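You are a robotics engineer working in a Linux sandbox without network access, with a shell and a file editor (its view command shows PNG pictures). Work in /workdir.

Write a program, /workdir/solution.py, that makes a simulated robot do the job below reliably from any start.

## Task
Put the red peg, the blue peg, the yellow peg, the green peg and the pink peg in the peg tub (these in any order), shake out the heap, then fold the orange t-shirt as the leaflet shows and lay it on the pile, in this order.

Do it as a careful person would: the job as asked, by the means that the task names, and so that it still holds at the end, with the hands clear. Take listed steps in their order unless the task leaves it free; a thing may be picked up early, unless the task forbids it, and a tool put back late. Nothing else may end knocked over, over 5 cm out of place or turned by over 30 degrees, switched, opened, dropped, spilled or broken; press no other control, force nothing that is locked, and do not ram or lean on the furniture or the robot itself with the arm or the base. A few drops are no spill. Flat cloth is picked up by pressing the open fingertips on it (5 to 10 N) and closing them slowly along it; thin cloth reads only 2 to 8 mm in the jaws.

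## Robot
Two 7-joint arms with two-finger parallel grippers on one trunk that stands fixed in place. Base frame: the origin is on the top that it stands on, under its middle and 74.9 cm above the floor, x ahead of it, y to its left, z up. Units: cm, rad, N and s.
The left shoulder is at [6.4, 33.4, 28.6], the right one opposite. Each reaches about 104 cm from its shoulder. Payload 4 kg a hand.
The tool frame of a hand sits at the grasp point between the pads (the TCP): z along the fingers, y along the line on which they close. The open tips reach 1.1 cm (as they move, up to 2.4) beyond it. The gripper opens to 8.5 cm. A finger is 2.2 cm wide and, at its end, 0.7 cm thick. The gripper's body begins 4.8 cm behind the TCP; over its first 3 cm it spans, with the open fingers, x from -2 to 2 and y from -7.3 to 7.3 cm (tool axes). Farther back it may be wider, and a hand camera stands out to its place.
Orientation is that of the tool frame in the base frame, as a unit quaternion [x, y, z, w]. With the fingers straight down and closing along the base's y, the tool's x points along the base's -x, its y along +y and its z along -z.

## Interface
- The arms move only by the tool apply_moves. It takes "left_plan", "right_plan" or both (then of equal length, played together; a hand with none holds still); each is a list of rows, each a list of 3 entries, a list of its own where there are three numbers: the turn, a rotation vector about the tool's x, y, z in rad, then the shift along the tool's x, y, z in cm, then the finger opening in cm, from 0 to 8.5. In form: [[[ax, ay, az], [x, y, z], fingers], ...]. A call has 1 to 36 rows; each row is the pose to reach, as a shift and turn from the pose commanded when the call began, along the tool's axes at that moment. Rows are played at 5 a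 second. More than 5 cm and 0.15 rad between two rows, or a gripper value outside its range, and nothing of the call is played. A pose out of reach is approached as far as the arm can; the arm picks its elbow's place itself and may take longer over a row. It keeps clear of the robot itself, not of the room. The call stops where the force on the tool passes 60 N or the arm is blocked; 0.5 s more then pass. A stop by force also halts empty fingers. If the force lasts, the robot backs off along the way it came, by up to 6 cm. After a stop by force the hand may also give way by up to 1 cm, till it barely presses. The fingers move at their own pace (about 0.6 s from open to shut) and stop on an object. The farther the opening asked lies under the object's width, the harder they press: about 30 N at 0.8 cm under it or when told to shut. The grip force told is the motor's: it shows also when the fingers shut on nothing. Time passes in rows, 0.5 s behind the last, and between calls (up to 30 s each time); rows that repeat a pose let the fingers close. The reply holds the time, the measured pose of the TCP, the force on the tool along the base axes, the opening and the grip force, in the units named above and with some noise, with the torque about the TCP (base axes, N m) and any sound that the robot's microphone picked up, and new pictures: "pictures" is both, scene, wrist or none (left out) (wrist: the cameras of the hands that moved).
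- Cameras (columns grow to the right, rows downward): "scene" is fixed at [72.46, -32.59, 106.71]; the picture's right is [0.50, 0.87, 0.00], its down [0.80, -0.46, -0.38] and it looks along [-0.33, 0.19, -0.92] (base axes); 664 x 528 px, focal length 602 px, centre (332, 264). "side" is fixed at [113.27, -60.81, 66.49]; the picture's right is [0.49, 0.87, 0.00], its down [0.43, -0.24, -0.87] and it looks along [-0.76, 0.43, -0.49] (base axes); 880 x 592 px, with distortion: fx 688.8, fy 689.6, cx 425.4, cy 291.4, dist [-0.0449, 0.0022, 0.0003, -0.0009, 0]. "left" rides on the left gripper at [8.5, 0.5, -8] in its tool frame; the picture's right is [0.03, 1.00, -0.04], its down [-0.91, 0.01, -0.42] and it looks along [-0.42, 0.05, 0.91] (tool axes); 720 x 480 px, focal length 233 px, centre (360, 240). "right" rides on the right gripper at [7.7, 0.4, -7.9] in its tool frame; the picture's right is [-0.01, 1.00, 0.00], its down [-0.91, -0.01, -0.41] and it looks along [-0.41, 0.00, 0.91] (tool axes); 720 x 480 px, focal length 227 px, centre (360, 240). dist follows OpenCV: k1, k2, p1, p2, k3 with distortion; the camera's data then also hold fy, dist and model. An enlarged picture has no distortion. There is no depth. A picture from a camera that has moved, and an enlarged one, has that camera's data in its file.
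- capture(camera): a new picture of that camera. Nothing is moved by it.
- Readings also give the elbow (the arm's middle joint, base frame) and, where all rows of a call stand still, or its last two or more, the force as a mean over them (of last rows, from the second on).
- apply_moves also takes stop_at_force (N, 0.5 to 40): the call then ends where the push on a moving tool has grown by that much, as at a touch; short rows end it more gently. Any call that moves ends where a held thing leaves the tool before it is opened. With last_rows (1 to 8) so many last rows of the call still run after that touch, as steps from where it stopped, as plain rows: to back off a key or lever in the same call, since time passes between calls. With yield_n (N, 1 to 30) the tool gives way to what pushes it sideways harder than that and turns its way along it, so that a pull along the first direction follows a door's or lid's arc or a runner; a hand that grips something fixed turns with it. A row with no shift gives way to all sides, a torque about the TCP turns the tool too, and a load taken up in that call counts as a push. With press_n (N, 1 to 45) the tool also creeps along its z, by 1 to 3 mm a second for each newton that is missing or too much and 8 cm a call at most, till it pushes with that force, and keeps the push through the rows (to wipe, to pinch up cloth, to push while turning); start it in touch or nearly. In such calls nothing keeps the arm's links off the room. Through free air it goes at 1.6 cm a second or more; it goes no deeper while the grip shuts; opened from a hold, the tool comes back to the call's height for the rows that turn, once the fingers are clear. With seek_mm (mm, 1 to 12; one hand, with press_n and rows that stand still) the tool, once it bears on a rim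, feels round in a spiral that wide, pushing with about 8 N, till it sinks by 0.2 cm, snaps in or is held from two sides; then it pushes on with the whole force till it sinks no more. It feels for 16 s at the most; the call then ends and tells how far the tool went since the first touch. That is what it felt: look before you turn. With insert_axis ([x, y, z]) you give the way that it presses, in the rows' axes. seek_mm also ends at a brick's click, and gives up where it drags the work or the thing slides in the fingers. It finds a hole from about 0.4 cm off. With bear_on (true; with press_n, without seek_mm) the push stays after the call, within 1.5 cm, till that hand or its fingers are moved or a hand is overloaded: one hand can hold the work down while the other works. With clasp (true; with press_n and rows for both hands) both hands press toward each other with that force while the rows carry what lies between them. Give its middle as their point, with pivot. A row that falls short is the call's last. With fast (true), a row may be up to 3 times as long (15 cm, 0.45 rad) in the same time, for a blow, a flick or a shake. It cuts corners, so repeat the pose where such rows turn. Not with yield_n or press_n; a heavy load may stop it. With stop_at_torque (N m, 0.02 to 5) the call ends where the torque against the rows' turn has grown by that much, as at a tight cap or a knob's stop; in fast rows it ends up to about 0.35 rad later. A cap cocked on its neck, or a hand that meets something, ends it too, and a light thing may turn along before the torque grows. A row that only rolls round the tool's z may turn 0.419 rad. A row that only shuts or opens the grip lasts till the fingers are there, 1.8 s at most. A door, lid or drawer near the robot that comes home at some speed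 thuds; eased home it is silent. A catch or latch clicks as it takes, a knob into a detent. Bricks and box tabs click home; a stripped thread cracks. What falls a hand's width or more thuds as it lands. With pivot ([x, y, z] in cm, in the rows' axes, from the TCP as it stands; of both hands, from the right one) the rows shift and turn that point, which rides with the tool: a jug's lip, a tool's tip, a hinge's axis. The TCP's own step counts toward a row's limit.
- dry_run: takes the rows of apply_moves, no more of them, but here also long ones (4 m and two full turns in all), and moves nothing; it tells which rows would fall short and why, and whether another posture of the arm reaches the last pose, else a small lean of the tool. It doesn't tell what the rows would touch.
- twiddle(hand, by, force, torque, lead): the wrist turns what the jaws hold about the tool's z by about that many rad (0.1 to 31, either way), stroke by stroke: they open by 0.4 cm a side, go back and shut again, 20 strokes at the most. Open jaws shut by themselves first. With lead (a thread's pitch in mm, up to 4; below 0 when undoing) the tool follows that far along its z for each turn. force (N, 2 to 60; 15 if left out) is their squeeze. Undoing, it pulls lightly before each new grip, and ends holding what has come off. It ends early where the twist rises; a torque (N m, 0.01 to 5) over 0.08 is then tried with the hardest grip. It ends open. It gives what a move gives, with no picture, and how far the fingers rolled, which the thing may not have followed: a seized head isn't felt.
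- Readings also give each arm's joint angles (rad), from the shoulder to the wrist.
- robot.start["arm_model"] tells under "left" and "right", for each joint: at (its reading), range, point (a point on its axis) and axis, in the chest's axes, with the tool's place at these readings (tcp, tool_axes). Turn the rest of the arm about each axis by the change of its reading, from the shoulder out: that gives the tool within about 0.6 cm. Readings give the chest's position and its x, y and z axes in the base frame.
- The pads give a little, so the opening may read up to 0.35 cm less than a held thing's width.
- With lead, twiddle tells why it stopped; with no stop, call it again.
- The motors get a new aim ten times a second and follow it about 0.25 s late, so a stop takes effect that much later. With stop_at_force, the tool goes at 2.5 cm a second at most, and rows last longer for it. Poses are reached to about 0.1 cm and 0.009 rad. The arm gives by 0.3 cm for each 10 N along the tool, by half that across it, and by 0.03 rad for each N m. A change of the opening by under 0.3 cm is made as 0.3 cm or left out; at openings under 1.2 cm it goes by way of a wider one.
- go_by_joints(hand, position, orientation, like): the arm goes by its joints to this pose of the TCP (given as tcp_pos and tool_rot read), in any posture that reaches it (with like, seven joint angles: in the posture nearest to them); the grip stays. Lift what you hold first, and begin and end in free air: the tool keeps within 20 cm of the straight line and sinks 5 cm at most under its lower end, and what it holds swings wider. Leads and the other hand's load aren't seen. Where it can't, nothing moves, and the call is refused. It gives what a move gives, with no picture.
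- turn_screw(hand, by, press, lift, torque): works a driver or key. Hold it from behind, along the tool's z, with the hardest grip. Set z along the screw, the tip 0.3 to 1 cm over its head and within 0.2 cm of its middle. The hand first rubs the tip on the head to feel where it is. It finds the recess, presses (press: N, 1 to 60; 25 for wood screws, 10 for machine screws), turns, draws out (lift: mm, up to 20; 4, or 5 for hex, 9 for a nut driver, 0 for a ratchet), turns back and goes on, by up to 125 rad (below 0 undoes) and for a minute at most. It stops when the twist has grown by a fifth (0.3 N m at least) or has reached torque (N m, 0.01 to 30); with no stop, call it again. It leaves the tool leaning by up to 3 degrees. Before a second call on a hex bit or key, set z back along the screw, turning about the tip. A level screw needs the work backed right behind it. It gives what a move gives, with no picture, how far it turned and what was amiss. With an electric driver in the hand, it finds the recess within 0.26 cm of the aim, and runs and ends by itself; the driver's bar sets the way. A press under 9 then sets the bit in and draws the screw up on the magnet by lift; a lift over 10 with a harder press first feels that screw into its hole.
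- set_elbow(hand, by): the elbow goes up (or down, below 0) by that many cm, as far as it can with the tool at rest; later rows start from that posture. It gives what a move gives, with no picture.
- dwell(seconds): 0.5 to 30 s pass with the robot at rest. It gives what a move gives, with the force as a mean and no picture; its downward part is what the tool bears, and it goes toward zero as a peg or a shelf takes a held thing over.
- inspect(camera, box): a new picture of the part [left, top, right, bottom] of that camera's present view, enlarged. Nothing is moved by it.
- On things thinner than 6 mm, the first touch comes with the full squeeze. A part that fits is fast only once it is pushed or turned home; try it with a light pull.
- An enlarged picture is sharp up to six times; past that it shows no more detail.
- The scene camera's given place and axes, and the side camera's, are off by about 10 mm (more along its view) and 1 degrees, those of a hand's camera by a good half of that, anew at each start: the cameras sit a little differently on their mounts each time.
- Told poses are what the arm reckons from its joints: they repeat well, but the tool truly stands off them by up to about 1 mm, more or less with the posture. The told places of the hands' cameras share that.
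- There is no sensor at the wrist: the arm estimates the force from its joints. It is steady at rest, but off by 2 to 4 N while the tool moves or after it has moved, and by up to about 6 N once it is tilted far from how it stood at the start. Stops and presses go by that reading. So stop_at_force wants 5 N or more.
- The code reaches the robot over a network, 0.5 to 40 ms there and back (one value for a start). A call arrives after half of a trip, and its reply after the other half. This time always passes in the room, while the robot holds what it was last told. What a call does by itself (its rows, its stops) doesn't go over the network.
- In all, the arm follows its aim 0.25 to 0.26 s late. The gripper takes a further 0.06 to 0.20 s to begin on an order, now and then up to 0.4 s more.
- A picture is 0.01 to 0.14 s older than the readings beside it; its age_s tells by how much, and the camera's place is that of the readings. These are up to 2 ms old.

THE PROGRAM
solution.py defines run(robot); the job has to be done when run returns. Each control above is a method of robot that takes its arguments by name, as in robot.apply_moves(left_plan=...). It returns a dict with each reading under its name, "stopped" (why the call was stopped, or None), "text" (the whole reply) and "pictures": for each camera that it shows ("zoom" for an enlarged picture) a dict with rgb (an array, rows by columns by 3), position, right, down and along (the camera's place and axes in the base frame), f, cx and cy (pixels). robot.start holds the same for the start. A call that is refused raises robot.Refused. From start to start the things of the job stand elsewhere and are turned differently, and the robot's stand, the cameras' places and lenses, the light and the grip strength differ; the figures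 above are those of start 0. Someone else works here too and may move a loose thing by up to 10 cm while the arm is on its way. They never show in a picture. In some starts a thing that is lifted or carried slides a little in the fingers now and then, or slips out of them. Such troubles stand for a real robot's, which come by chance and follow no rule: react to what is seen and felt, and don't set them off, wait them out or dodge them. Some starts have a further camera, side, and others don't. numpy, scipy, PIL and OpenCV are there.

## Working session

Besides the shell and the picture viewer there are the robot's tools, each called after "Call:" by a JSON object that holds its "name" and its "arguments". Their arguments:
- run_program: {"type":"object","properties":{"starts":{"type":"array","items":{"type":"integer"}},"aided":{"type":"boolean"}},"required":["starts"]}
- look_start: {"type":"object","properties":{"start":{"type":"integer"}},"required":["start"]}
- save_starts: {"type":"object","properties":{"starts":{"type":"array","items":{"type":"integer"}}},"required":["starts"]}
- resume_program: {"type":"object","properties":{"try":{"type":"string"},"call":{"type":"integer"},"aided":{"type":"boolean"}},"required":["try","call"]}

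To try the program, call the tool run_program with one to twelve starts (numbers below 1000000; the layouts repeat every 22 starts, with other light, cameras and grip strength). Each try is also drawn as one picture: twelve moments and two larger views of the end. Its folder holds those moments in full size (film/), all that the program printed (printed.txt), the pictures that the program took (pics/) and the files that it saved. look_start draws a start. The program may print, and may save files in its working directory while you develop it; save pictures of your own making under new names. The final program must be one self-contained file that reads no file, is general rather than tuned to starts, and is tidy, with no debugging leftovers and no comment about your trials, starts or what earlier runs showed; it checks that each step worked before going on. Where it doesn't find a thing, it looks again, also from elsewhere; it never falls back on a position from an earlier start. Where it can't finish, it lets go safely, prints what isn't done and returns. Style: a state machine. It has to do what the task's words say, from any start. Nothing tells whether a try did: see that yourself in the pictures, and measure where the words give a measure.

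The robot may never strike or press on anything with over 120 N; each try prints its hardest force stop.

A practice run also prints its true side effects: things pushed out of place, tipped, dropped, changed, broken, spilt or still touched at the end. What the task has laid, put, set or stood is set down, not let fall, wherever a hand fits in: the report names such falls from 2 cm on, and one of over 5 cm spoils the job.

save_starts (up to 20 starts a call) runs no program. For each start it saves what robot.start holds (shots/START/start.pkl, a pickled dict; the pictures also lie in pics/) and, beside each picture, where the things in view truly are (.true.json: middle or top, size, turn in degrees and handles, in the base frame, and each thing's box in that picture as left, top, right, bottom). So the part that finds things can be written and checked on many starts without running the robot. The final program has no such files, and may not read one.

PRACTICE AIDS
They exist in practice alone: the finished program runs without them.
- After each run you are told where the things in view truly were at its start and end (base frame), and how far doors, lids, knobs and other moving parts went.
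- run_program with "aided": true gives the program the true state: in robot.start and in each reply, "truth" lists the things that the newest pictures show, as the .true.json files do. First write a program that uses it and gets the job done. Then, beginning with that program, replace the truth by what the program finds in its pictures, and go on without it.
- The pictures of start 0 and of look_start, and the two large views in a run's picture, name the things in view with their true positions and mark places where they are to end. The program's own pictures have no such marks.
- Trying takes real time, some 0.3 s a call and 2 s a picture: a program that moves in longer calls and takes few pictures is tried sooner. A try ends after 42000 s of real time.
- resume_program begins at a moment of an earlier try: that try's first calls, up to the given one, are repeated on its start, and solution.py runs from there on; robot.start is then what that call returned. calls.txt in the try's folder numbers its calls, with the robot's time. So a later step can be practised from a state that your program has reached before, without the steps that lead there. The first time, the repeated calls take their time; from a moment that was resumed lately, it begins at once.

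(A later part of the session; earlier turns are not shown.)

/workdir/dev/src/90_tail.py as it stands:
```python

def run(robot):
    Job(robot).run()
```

```bash
cd /workdir && ls && wc -l dev/src/* && cat build.sh && cat dev/src/00_head.py dev/src/10_arms.py
```

```text
build.sh
dev
pics
runs
shots
solution.py
start0
tools
view
   88 dev/src/00_head.py
  354 dev/src/10_arms.py
  134 dev/src/20_view.py
   52 dev/src/22_eyes.py
  204 dev/src/25_room.py
   96 dev/src/30_shirt.py
   77 dev/src/40_cloth.py
  203 dev/src/50_job.py
  126 dev/src/60_spread.py
    3 dev/src/90_tail.py
 1337 total
#!/bin/sh
cd /workdir
if [ "$1" = final ]; then cat dev/src/*.py > solution.py; else cat dev/src/[0-8]*.py $EXTRA dev/src/90_tail.py dev/hooks.py $AFTER > solution.py; fi
python3 -c "import ast;ast.parse(open('/workdir/solution.py').read())"; wc -l solution.py
"""Put the pegs in their tub, shake out the orange t-shirt, fold it and lay it on the pile.

Lengths are in cm and angles in rad, in the robot's base frame. Job, at the end of the
file, is the state machine; Arms plans and plays its moves; Room and Shirt hold what the
pictures show.
"""
import itertools
import math
from dataclasses import dataclass, replace

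import cv2
import numpy as np
from scipy import ndimage
from scipy.optimize import least_squares
from scipy.spatial.transform import Rotation

HANDS = ("left", "right")
SIDE = {"left": 1, "right": -1}
OTHER = {"left": "right", "right": "left"}
UP = np.array([0.0, 0.0, 1.0])
deg = math.radians


class Trouble(Exception):
    """A step did not go as planned."""


def norm(v):
    return np.linalg.norm(v, axis=-1)


def unit(v):
    v = np.asarray(v, float)
    return v / np.maximum(norm(v), 1e-9)[..., None]


def along(angle):
    return np.stack([np.cos(angle), np.sin(angle)], -1)


def angle_of(v):
    v = np.asarray(v, float)
    return np.arctan2(v[..., 1], v[..., 0])


def across(v):
    """The level direction a quarter turn to the left of v."""
    v = np.asarray(v, float)
    return np.stack([-v[..., 1], v[..., 0]], -1)


def wrap(angle, period=2 * math.pi):
    return (angle + period / 2) % period - period / 2


def over(value, limit=0.0):
    return np.maximum(value - limit, 0.0)


def xyz(xy, z):
    xy = np.asarray(xy, float)[..., :2]
    return np.concatenate([xy, np.broadcast_to(z, xy.shape[:-1])[..., None]], -1)


@dataclass
class Frame:
    """A place on the table with a direction; local points are (ahead, to the left)."""
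    origin: np.ndarray
    angle: float

    @property
    def ahead(self):
        return along(self.angle)

    @property
    def left(self):
        return across(self.ahead)

    def world(self, local):
        return self.origin + np.asarray(local, float) @ np.array([self.ahead, self.left])

    def local(self, world):
        return (np.asarray(world, float) - self.origin) @ np.array([self.ahead, self.left]).T

    def corners(self, size):
        return self.world(np.array([[1, 1], [1, -1], [-1, -1], [-1, 1]]) * np.asarray(size) / 2)


# ---------------------------------------------------------------- the arms

SHOULDER = {hand: np.array([6.0, 33.0 * SIDE[hand], 28.6]) for hand in HANDS}
REST = {hand: np.array([42.0, 44.0 * SIDE[hand], 36.0]) for hand in HANDS}
UPPER_ARM, FOREARM, WRIST_TO_TCP = 42.1, 31.4, 31.0
UNDOABLE = 30.0

# The longest step and turn of a row; the last of these needs fast rows.
GENTLE, STEADY, BRISK = (2.5, 0.12), (4.2, 0.13), (9.0, 0.3)


def hand_balls(grip):
    """Balls (x, y, z, radius) that enclose the hand, in its tool frame; the first five lie on its axis."""
    finger, knuckle = grip / 2 + 0.4, 3.0 + grip / 4
    return np.array([(0, 0, -3, 1.5), (0, 0, -11, 4.5), (0, 0, -17, 4.2), (0, 0, -24, 4.5), (0, 0, -31, 5.2),
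                     (0, finger, -1, 1.0), (0, -finger, -1, 1.0), (0, knuckle, -5.5, 2.3), (0, -knuckle, -5.5, 2.3),
                     (8.5, 0, -8.5, 2.6), (-3.9, 0, -11, 2.3), (6, 2.3, -17.5, 3), (6, -2.3, -17.5, 3)], float)


def tip_offset(axes, grip):
    """From the TCP to the lowest edge of the fingertips."""
    beyond = np.sqrt(5.715 ** 2 - (np.asarray(grip) / 2 - 0.55) ** 2) - 3.27
    return axes[..., 2] * beyond[..., None] - axes[..., 0] * np.clip(5 * axes[..., 2:, 0], -1, 1)


def tool_axes(heading, lean):
    """The camera's side faces `heading`; then the fingertips swing out from straight down by `lean`."""
    turn = Rotation.from_rotvec(xyz(-across(lean), 0.0)) * Rotation.from_rotvec(np.asarray(heading)[..., None] * UP)
    return turn.as_matrix() * [1, -1, -1]


def tool_of(poses):
    """The TCP and tool axes of poses, which are (fingertip x, y, z, heading, lean x, lean y, grip)."""
    axes = tool_axes(poses[..., 3], poses[..., 4:6])
    return poses[..., :3] - tip_offset(axes, poses[..., 6]), axes


def azimuth(hand, point):
    return angle_of(np.asarray(point)[..., :2] - SHOULDER[hand][:2])


def raised_elbow(hand, wrist):
    """The centre of the circle that the elbow can swing round, and the elbow at its highest."""
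    span = np.clip(norm(wrist - SHOULDER[hand]), 12.0, UPPER_ARM + FOREARM - 0.05)[..., None]
    line = unit(wrist - SHOULDER[hand])
    foot = (UPPER_ARM ** 2 - FOREARM ** 2 + span ** 2) / (2 * span)
    centre = SHOULDER[hand] + foot * line
    return centre, centre + np.sqrt(UPPER_ARM ** 2 - foot ** 2) * unit(UP - line * line[..., 2:])


def strain(hand, points):
    """A quick measure of how awkward places are for a hand's fingertips."""
    radius = norm(points[..., :2] - SHOULDER[hand][:2])
    upright, leaning = (np.sqrt(over(72.0 ** 2 - (points[..., 2] + 33.4 * math.cos(lean) - 28.6) ** 2))
                        + 33.4 * math.sin(lean) for lean in (deg(10), deg(60)))
    far = 2.0 * (over(radius, upright) / (leaning - upright)) ** 2 + 3.0 * over(radius, leaning - 1)
    return far + (over(28.0, radius) / 8) ** 3 + over(15.0, norm(points[..., :2] - SHOULDER[OTHER[hand]][:2]))


def pair_strain(left, right):
    """The same for both hands, with the cost of arms that come close or cross."""
    gaps = []
    for hand, own, other in (("left", left, right), ("right", right, left)):
        arm, offset = own[..., :2] - SHOULDER[hand][:2], other[..., :2] - SHOULDER[hand][:2]
        beside = -SIDE[hand] * (across(unit(arm)) * offset).sum(-1)
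        gaps.append(np.where((unit(arm) * offset).sum(-1) < norm(arm), beside, norm(offset - arm)))
    return strain("left", left) + strain("right", right) + (over(11.0, np.minimum(*gaps)) / 7) ** 2


@dataclass
class Way:
    """A point of a path for the fingertips; the planner picks how the hand is turned there."""
    at: np.ndarray
    grip: float = 0.0
    jaws: float = None          # if given, the jaws close level, along this direction
    slack: float = 0.0          # or up to this far off it
    tilt: float = deg(50)       # and the hand tilts about that line by no more than this
    cant: float = 0.0           # how far the jaws may be out of level
    turn: float = 0.0           # how far what is held has turned since the last point
    sees: np.ndarray = None     # if given, `at` is a place for the camera, which has to see these points


class Stances:
    """The poses that a hand might take at one point of a path, with the room they need and their cost."""

    def __init__(self, hand, poses, cost, room):
        tcp, axes = tool_of(poses)
        shoulder, wrist = SHOULDER[hand], tcp - WRIST_TO_TCP * axes[..., 2]
        elbow = raised_elbow(hand, wrist)[1]
        on_hand = hand_balls(poses[0, 6])
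        on_arm = [wrist + f * (elbow - wrist) for f in (0.25, 0.5, 0.75, 1.0)]
        on_arm += [elbow + f * (shoulder - elbow) for f in (0.2, 0.4, 0.6)]
        balls = np.concatenate([tcp[:, None] + on_hand[:, :3] @ axes.transpose(0, 2, 1), np.stack(on_arm, 1)], 1)
        self.radii = np.array([*on_hand[:, 3], 4.6, 4.6, 4.8, 6.0, 5.0, 5.0, 5.0])
        cost = cost + self._joint_cost(shoulder, elbow, wrist, axes) + 0.5 * norm(poses[:, 4:6])
        keep = cost < cost.min() + 25
        cost, poses, balls = cost[keep], poses[keep], balls[keep]
        bulky = self.radii > 2
        columns = np.min([np.hypot(norm(balls[:, :13, :2] - s[:2]), over(balls[:, :13, 2], 30.0))
                          for s in SHOULDER.values()], 0) - np.where(balls[:, :13, 2] > 20, 5.5, 4.6)
        spare = room.distance(balls) - self.radii
        cost += 3.0 * over(1.5, spare)[:, bulky].sum(1) + 1.2 * over(5.5, spare[:, 13:].min(1))
        cost += 6.0 * over(self.radii + 0.5, balls[..., 2] - room.table)[:, bulky].sum(1)
        cost += 3.0 * over(self.radii[:13] + 1.5, columns).sum(1)
        keep = np.argsort(cost)[:450]
        self.poses, self.cost, self.balls = poses[keep], cost[keep], balls[keep]

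    @staticmethod
    def _joint_cost(shoulder, elbow, wrist, axes):
        span, forearm = norm(wrist - shoulder), unit(wrist - elbow)
        outward = unit(xyz(wrist - shoulder, 0.0))
        pitch = np.arcsin((unit(elbow - shoulder) * outward).sum(-1))
        hinge = np.cross(forearm, axes[..., 2])
        bend = np.arccos(np.clip((forearm * axes[..., 2]).sum(-1), -1, 1))
        droop = np.arcsin(np.clip((hinge * np.cross(UP, outward)).sum(-1), -1, 1))
        roll = np.arccos(np.clip(-(unit(hinge) * axes[..., 1]).sum(-1), -1, 1))
        return (12 * over(span, 72.0) + 0.05 * over(span, 62.0) + 12 * over(26.0, span) + 1.5 * over(deg(10), pitch)
                + 40 * over(bend, deg(110)) + 12 * over(deg(18), droop) + 20 * over(roll, deg(145)) + 0.04 * roll ** 2)

    def crowding(self, other, choice, slim):
        """The cost of coming near the other arm; a slim arm has nothing standing off its axis."""
        use = np.r_[0:5, 13:20] if slim else np.arange(20)
        balls, radii = other.balls[choice, use], other.radii[use]
        flat = self.balls.reshape(-1, 3)
        apart = np.sqrt(over((flat ** 2).sum(1)[:, None] + (balls ** 2).sum(1) - 2 * flat @ balls.T))
        gap = ((apart - radii).min(1).reshape(len(self.poses), -1) - self.radii).min(1)
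        return 6.0 * over(1.0, gap) + 0.15 * over(4.0, gap)


class Arms:
    """Plans and plays the moves of both arms."""

    def __init__(self, robot, room):
        self.robot, self.room, self.now = robot, room, robot.start
        self.grip = {hand: min(8.5, self.opening(hand)) for hand in HANDS}
        self.mount = {}
        for hand in HANDS:
            picture = robot.start["pictures"].get(hand) or robot.capture(camera=hand)["pictures"][hand]
            tcp, axes = self.tool(hand)
            self.mount[hand] = ((picture["position"] - tcp) @ axes,
                                np.array([picture["right"], picture["down"], picture["along"]]) @ axes,
                                np.array([picture["cx"], picture["cy"]]) / picture["f"])

    def tool(self, hand):
        return np.array(self.now[hand + "_tcp_pos"]), Rotation.from_quat(self.now[hand + "_tool_rot"]).as_matrix()

    def pose(self, hand):
        tcp, axes = self.tool(hand)
        tip = tcp + tip_offset(axes, self.grip[hand])
        lean = unit(axes[:2, 2]) * math.acos(min(1.0, -axes[2, 2]))
        upright = Rotation.from_rotvec(xyz(across(lean), 0.0)).apply(axes[:, 0])
        heading = azimuth(hand, tip) + wrap(angle_of(upright) - azimuth(hand, tip))
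        return np.array([*tip, heading, *lean, self.grip[hand]])

    def tip(self, hand):
        return self.pose(hand)[:3]

    def opening(self, hand):
        return float(self.now[hand + "_opening"])

    def force(self, hand):
        return np.array(self.now[hand + "_wrist_force"])

    def call(self, control, **arguments):
        try:
            reply = getattr(self.robot, control)(**arguments)
        except self.robot.Refused as refusal:
            raise Trouble(f"{control} was refused: {refusal}") from refusal
        if "left_tcp_pos" in reply:
            self.now = reply
        return reply

    # ---- planning

    def stances(self, hand, way):
        facing = azimuth(hand, way.at)
        if way.jaws is None:
            turn, out, side = (np.radians(a).ravel() for a in np.meshgrid(
                np.arange(-150, 151, 15), (-45, -30, -15, 0, 12, 24, 36, 48, 60, 70), (-32, -14, 0, 14, 32)))
            heading = round(facing / deg(15)) * deg(15) + turn
            lean, cost = out[:, None] * along(facing) + side[:, None] * across(along(facing)), 0 * turn
        else:
            off, flip, out, side = (a.ravel() for a in np.meshgrid(
                np.linspace(-way.slack, way.slack, 1 + 2 * math.ceil(way.slack / deg(15) - 0.01)), (-1, 0, 1),
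                np.linspace(-way.tilt, way.tilt, 1 + 2 * math.ceil(way.tilt / deg(7))),
                np.linspace(-way.cant, way.cant, 1 + 2 * math.ceil(way.cant / deg(8)))))
            heading = facing + wrap(way.jaws + math.pi / 2 + off - facing, math.pi) + flip * math.pi
            lean = out[:, None] * along(heading) + side[:, None] * across(along(heading))
            cost = 1.5 * off ** 2 + out ** 2 + 20 * side ** 2 + 99 * (np.abs(heading - facing) > deg(165))
        tips = np.tile(np.asarray(way.at, float), (len(heading), 1))
        if way.sees is not None:
            shifts = np.repeat([-24.0, -16.0, -8.0, 0.0, 10.0], len(heading))
            heading, lean = np.tile(heading, 5), np.tile(lean, (5, 1))
            tips, cost = self._viewpoints(hand, way, way.at + shifts[:, None] * xyz(along(facing), 0.0), heading, lean)
            cost += 0.1 * np.abs(shifts)
        keep = cost < cost.min() + 12
        poses = np.column_stack([tips, heading, lean, np.full(len(tips), way.grip)])
        return Stances(hand, poses[keep], cost[keep], self.room)

    def _viewpoints(self, hand, way, cameras, heading, lean):
        """The fingertips' places for these places of the camera, and the cost of what it would miss."""
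        offset, camera_axes, half_field = self.mount[hand]
        axes = tool_axes(heading, lean)
        rays = unit(way.sees - cameras[:, None]) @ axes
        seen = rays @ camera_axes.T
        outside = over(np.abs(np.arctan2(seen[..., :2], seen[..., 2:])), np.arctan(half_field) - 0.05).sum(-1)
        covered = over(np.arctan2(-rays[..., 0], rays[..., 2]), math.atan2(offset[0] - 1.8, 2.5 - offset[2]))
        return cameras - axes @ offset + tip_offset(axes, way.grip), 25 * (outside + covered).max(1)

    def plan(self, ways, from_here=True):
        """The cheapest poses through each hand's ways, and the cost of the worst point and of the whole."""
        count = len(next(iter(ways.values())))
        stances, steps = {}, {}
        for hand in HANDS if from_here else ways:
            first = [Stances(hand, self.pose(hand)[None], 0.0, self.room)] if from_here else []
            for stance in first:
                stance.cost = np.zeros(1)
            stances[hand] = first + [self.stances(hand, way) for way in ways[hand]] if hand in ways else first * (count + 1)
            turns = [way.turn for way in ways[hand]][0 if from_here else 1:] if hand in ways else [0.0] * count
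            steps[hand] = [self._step_cost(a.poses, b.poses, turn)
                           for a, b, turn in zip(stances[hand], stances[hand][1:], turns)]
        extra = {hand: [0.0] * len(stances[hand]) for hand in stances}
        chosen = {hand: self._cheapest(stances[hand], steps[hand], extra[hand]) for hand in stances}
        for slim, hand in itertools.product((True, False), HANDS) if len(stances) == 2 else ():
            extra[hand] = [own.crowding(other, choice, slim) for own, other, choice
                           in zip(stances[hand], stances[OTHER[hand]], chosen[OTHER[hand]][0])]
            chosen[hand] = self._cheapest(stances[hand], steps[hand], extra[hand])
        worst = max((stance.cost + more)[choice] for hand in stances for stance, more, choice
                    in list(zip(stances[hand], extra[hand], chosen[hand][0]))[-count:])
        poses = {hand: np.array([s.poses[c] for s, c in zip(stances[hand], chosen[hand][0])])[-count:] for hand in ways}
        return poses, worst, sum(total for _, total in chosen.values())

    @staticmethod
    def _step_cost(before, after, turn):
        before, after = before.astype(np.float32), after.astype(np.float32)
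        twist = np.abs(after[None, :, 3] - before[:, None, 3] - np.float32(turn))
        swing = np.hypot(after[None, :, 4] - before[:, None, 4], after[None, :, 5] - before[:, None, 5])
        stiff = 1.5 if max(before[0, 6], after[0, 6]) < 2 else 0.15
        short = 1 + 20 * math.exp(-norm(after[0, :3] - before[0, :3]) / 3)
        return short * (stiff * twist + 0.3 * swing) + 0.2 * twist ** 2 + 0.6 * swing ** 2

    @staticmethod
    def _cheapest(stances, steps, extra):
        total, back = stances[0].cost + extra[0], []
        for stance, step, more in zip(stances[1:], steps, extra[1:]):
            through = total[:, None].astype(np.float32) + step
            back.append(through.argmin(0))
            total = through.min(0) + stance.cost + more
        choices = [int(total.argmin())]
        for pointers in reversed(back):
            choices.insert(0, int(pointers[choices[0]]))
        return choices, float(total.min())

    def cost(self, ways):
        return self.plan(ways, from_here=False)[2]

    # ---- moving

    def play(self, poses, pace=STEADY, hold=0, **options):
        """Go through the poses; returns whether a touch that was asked for ended the move."""
        paths = {hand: [self.pose(hand)] for hand in poses}
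        for goals in zip(*poses.values()):
            rows = 1
            for path, goal in zip(paths.values(), goals):
                turn = math.hypot(goal[3] - path[-1][3], norm(goal[4:6] - path[-1][4:6]))
                rows = max(rows, math.ceil(norm(goal[:3] - path[-1][:3]) / pace[0]), math.ceil(turn / pace[1]))
            while not all(self._within(np.linspace(path[-1], goal, rows + 1), pace)
                          for path, goal in zip(paths.values(), goals)):
                rows += 1
            for path, goal in zip(paths.values(), goals):
                path.extend(np.linspace(path[-1], goal, rows + 1)[1:])
        paths = {hand: np.array(path[1:] + path[-1:] * hold) for hand, path in paths.items()}
        if pace[0] > 5:
            options["fast"] = True
        for first in range(0, len(next(iter(paths.values()))), 36):
            part = {hand: path[first:first + 36] for hand, path in paths.items()}
            reply = self.call("apply_moves", pictures="none", **options,
                              **{hand + "_plan": self._rows(hand, path) for hand, path in part.items()})
            self.grip.update({hand: float(path[-1, 6]) for hand, path in part.items()})
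            if reply["stopped"] and "stop_at_force" in options:
                return True
            if reply["stopped"]:
                raise Trouble(f"a move was stopped: {reply['stopped']}")
            if "press_n" not in options and any(norm(self.tip(h) - path[-1, :3]) > 1.5 for h, path in part.items()):
                raise Trouble("a move fell short")
        return False

    @staticmethod
    def _within(path, pace):
        tcp, axes = tool_of(path)
        turns = Rotation.from_matrix(axes[:-1].transpose(0, 2, 1) @ axes[1:]).magnitude()
        return norm(np.diff(tcp, axis=0)).max() <= pace[0] + 0.5 and turns.max() <= pace[1] + 0.005

    def _rows(self, hand, path):
        origin, start = self.tool(hand)
        tcp, axes = tool_of(path)
        turns, shifts = Rotation.from_matrix(start.T @ axes).as_rotvec(), (tcp - origin) @ start
        return [[t.tolist(), s.tolist(), float(g)] for t, s, g in zip(turns, shifts, np.clip(path[:, 6], 0, 8.5))]

    def nudge(self, shifts, grip=None, **options):
        """Shift hands from where they are, through one offset or several, without turning them."""
        poses = {}
        for hand, offsets in shifts.items():
            poses[hand] = self.pose(hand) + np.pad(np.atleast_2d(offsets).astype(float), ((0, 0), (0, 4)))
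            poses[hand][:, 6] = self.grip[hand] if grip is None else grip
        return self.play(poses, **options)

    def go(self, ways, then=None, **options):
        """Go through the ways, in poses from which the ways in `then` can follow."""
        count = len(next(iter(ways.values())))
        then = then or {}
        more = max(map(len, then.values()), default=0)
        poses, worst, _ = self.plan({hand: path + then.get(hand, path[-1:] * more) for hand, path in ways.items()})
        if worst > UNDOABLE:
            raise Trouble("the arms can't get there")
        return self.play({hand: path[:count] for hand, path in poses.items()}, **options)

    def travel(self, goals, clearance, then=None):
        """Take empty hands over everything to their goals; a hand without one goes to its rest."""
        goals = dict(goals)
        for hand in HANDS:
            if hand not in goals and norm(self.tip(hand) - REST[hand]) > 2:
                goals[hand] = Way(REST[hand], max(self.grip[hand], 3.0))
        if not goals:
            return
        count = 1 + math.ceil(max(norm((goal.at - self.tip(hand))[:2]) for hand, goal in goals.items()) / 20)
        self.go({hand: self._arc(hand, goal, clearance, count) for hand, goal in goals.items()}, then, pace=BRISK)
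        for hand in goals:
            self.raise_elbow(hand)

    def _arc(self, hand, goal, clearance, count):
        end = goal.at if goal.sees is None else self.stances(hand, goal).poses[0, :3]
        ends = [(azimuth(hand, p), norm(p[:2] - SHOULDER[hand][:2]), p[2]) for p in (self.tip(hand), end)]
        fine, coarse = (np.linspace(*ends, n) for n in (25, count))
        track, stops = (SHOULDER[hand][:2] + along(p[:, 0]) * p[:, 1:2] for p in (fine, coarse))
        height = max(self.room.highest(track, 4.0) + 5.0, self.room.table + clearance)
        return [Way(xyz(xy, max(z, height)), goal.grip) for xy, z in zip(stops, coarse[:, 2])] + [goal]

    def swivel(self, hand):
        """How far the elbow has drifted from its highest place."""
        tcp, axes = self.tool(hand)
        return norm(raised_elbow(hand, tcp - WRIST_TO_TCP * axes[:, 2])[1] - self.now[hand + "_elbow"])

    def raise_elbow(self, hand):
        if self.swivel(hand) > 9:
            self.call("set_elbow", hand=hand, by=20)

    def unwind(self, hand, pose):
        """Go by the joints to a pose high over the table, elbow up and wrist unwound."""
        tcp, axes = tool_of(np.array([*pose, self.grip[hand]]))
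        self.call("go_by_joints", hand=hand, position=tcp.tolist(), orientation=Rotation.from_matrix(axes).as_quat().tolist(),
                  like=[float(-SIDE[hand] * azimuth(hand, tcp)), 0.4, 0.0, 1.5, 0.0, 1.2, 0.0])
```

```bash
cd /workdir && cat dev/src/20_view.py dev/src/22_eyes.py
```

```text
# ---------------------------------------------------------------- pictures

class Grid:
    """Square cells on the table, indexed [ahead, left] in a frame at their middle."""

    def __init__(self, frame, size, cell):
        self.frame, self.cell = frame, cell
        self.shape = tuple(int(round(s / cell)) for s in size)
        self.middle = (np.array(self.shape) - 1) / 2
        self.xy = self.place(np.stack(np.indices(self.shape), -1))

    def place(self, index):
        return self.frame.world((np.asarray(index) - self.middle) * self.cell)

    def index(self, xy):
        return self.frame.local(np.asarray(xy)[..., :2]) / self.cell + self.middle

    def at(self, cells, xy):
        index = np.clip(np.rint(self.index(xy)), 0, np.array(self.shape) - 1).astype(int)
        return cells[index[..., 0], index[..., 1]]

    def area(self, mask):
        return np.count_nonzero(mask) * self.cell ** 2

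    def depth(self, mask):
        """How far each cell lies inside the mask; below zero outside it."""
        inner, outer = (cv2.distanceTransform(m.astype(np.uint8), cv2.DIST_L2, 5) for m in (mask, ~mask))
        return (np.minimum(inner, 1e4) - np.minimum(outer, 1e4)) * self.cell

    def opened(self, mask, radius):
        return self.depth(self.depth(mask) > radius) >= -radius

    def closed(self, mask, radius):
        return self.depth(self.depth(mask) >= -radius) > radius

    def blobs(self, mask, least):
        """The mask's connected parts of at least that area, the largest first."""
        _, labels, stats, _ = cv2.connectedComponentsWithStats(mask.astype(np.uint8), connectivity=4)
        areas = stats[1:, cv2.CC_STAT_AREA] * self.cell ** 2
        return [labels == k + 1 for k in np.argsort(-areas) if areas[k] >= least]

    def convex(self, mask):
        hull = cv2.convexHull(cv2.findNonZero(mask.astype(np.uint8)))
        return cv2.fillConvexPoly(np.zeros(self.shape, np.uint8), hull, 1) > 0

    def box(self, frame, size):
        return (np.abs(frame.local(self.xy)) <= np.asarray(size) / 2).all(-1)

    def rectangle(self, mask):
        """The tightest rectangle round the mask: a frame along its longer side, and its size."""
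        a, b, c, _ = self.place(cv2.boxPoints(cv2.minAreaRect(np.argwhere(mask).astype(np.float32))))
        long, short = sorted((b - a, c - b), key=norm, reverse=True)
        return Frame((a + c) / 2, float(angle_of(long))), np.array([norm(long), norm(short)]) + self.cell


class View:
    """One picture. Its tones are log(red/green), log(blue/green) and log(green), less the table's."""

    def __init__(self, picture, hand, tint=None):
        self.hand = hand
        self.rgb = np.ascontiguousarray(picture["rgb"], np.uint8)
        self.position = np.asarray(picture["position"], float)
        self.axes = np.array([picture["right"], picture["down"], picture["along"]], float)
        self.told = self.position, self.axes
        self.focal = float(picture["f"])
        self.centre = np.array([picture["cx"], picture["cy"]]) - 0.5
        red, green, blue = cv2.split(cv2.log(cv2.GaussianBlur(self.rgb.astype(np.float32), (0, 0), 0.7) + 4))
        self.tones = cv2.merge([red - green, blue - green, green])
        self.tint = self._table_tone(self._main_tint() if tint is None else tint)
        self.tones -= self.tint.astype(np.float32)

    def _main_tint(self):
        """The greenest of the colours that cover much of the space before the robot."""
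        tones = self.sample(xyz(np.stack(np.mgrid[0:100, -45:50], -1), 0.0)).reshape(-1, 3)
        tones = tones[tones[:, 2] > 4.1]
        edges = np.arange(-0.6, 0.3, 0.01)
        counts = ndimage.gaussian_filter(np.histogram2d(tones[:, 0], tones[:, 1], [edges, edges])[0], 1.5)
        peaks = np.argwhere((counts == ndimage.maximum_filter(counts, 7)) & (counts >= 0.3 * counts.max()))
        return np.array([*edges[peaks[0]], 5.2])

    def _table_tone(self, guess):
        tones = self.tones[::5, ::5].reshape(-1, 3)
        tones = tones[(norm(tones[:, :2] - guess[:2]) < 0.04) & (tones[:, 2] > 4.1)]
        return np.median(tones, 0) if len(tones) > 300 else guess

    def corrected(self, errors):
        """Apply this camera's shift (cm) and turn (degrees) from where it is told to be."""
        error, (position, axes) = errors[HANDS.index(self.hand)], self.told
        self.position = position + error[:3] @ axes
        self.axes = Rotation.from_rotvec(np.radians(error[3:])).as_matrix() @ axes
        return self

    def marks(self):
        """Rays, in the camera's axes, to spots that can be told apart, and their descriptions."""
        sift = cv2.SIFT_create(1200, contrastThreshold=0.015)
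        spots, looks = sift.detectAndCompute(cv2.cvtColor(self.rgb, cv2.COLOR_RGB2GRAY), None)
        return unit(xyz((np.reshape([spot.pt for spot in spots], (-1, 2)) - 0.25 - self.centre) / self.focal, 1.0)), looks

    def pixels(self, points):
        seen = (points - self.position) @ self.axes.T
        flat = seen[..., :2] / np.maximum(seen[..., 2:], 0.5)
        return np.clip(flat * self.focal + self.centre, -9, 9999).astype(np.float32)

    def sample(self, points):
        """The tones at a sheet of points; not a number where they are out of the picture."""
        return cv2.remap(self.tones, self.pixels(points), None, cv2.INTER_LINEAR,
                         borderMode=cv2.BORDER_CONSTANT, borderValue=(np.nan,) * 3)


WHITE = np.array([0.13, 0.06])


def is_table(tones):
    return (np.hypot(tones[..., 0], 0.7 * tones[..., 1]) < 0.06) & (np.abs(tones[..., 2] + 0.25) < 0.6)


def is_pale(tones):
    return (np.hypot(tones[..., 0] - WHITE[0], 0.7 * (tones[..., 1] - WHITE[1])) < 0.11) & ~is_table(tones)


def is_lit(tones):
    return tones[..., 2] > -0.8


def hue_and_strength(tones):
    colour = tones[..., :2] - WHITE
    return np.degrees(angle_of(colour)), norm(colour)


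def is_orange(tones):
    hue, _ = hue_and_strength(tones)
    return (tones[..., 0] > 0.36) & (hue > -62) & (hue < 2)


class Eyes:
    """The hand cameras, with what their own pictures tell of how they sit on their brackets."""

    def __init__(self, arms):
        self.arms = arms
        self.tint = dict.fromkeys(HANDS)
        self.error = np.zeros((2, 6))

    def take(self, hand):
        view = View(self.arms.call("capture", camera=hand)["pictures"][hand], hand, self.tint[hand])
        self.tint[hand] = view.tint if self.tint[hand] is None else self.tint[hand]
        return view.corrected(self.error)

    def enlarge(self, view, points):
        """A sharper picture of the part of a view that shows the points."""
        pixels, size = view.pixels(points), view.rgb.shape[1::-1]
        low, high = np.clip(pixels.min(0) - 8, 0, size), np.clip(pixels.max(0) + 8, 0, size)
        reply = self.arms.call("inspect", camera=view.hand, box=[int(v) for v in (*low, *high)])
        return View(reply["pictures"]["zoom"], view.hand, view.tint).corrected(self.error)

    def calibrate(self, views):
        """Shift and turn each camera on its bracket till the rays to marks seen in two views meet."""
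        marks = [view.marks() for view in views]
        pairs = [(i, j, *marks[i][0][best.queryIdx], *marks[j][0][best.trainIdx])
                 for i, j in itertools.combinations(range(len(views)), 2) if min(len(marks[i][0]), len(marks[j][0])) > 2
                 for best, second in cv2.BFMatcher().knnMatch(marks[i][1], marks[j][1], k=2)
                 if best.distance < 0.8 * second.distance]

        def misses(error, pairs):
            for view in views:
                view.corrected(error.reshape(2, 6))
            places, axes = np.array([v.position for v in views]), np.array([v.axes for v in views])
            i, j = pairs[:, :2].astype(int).T
            a, b = np.einsum("ni,nij->nj", pairs[:, 2:5], axes[i]), np.einsum("ni,nij->nj", pairs[:, 5:], axes[j])
            base, normal = places[j] - places[i], np.cross(a, b)
            depths = np.stack([(np.cross(base, ray) * normal).sum(1) for ray in (b, a)], 1) / (norm(normal)[:, None] ** 2 + 1e-9)
            sound = (depths.min(1) > 18) & (depths.max(1) < 250) & (norm(normal) > 0.1)
            return views[0].focal * (base * unit(normal)).sum(1) / (norm(depths) + 1e-9), sound

        def residuals(error, scale):
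            miss = misses(error, pairs)[0]
            return np.r_[np.sign(miss) * np.sqrt(np.log1p((miss / scale) ** 2)), error / 0.6]

        pairs = np.reshape(pairs, (-1, 8))
        miss, sound = misses(self.error, pairs)
        pairs = pairs[sound & (np.abs(miss) < 12)]
        for scale in (3.0, 1.0, 0.4) if len(pairs) > 60 else ():
            self.error = least_squares(residuals, self.error.ravel(), args=(scale,)).x.reshape(2, 6)
        for view in views:
            view.corrected(self.error)
```

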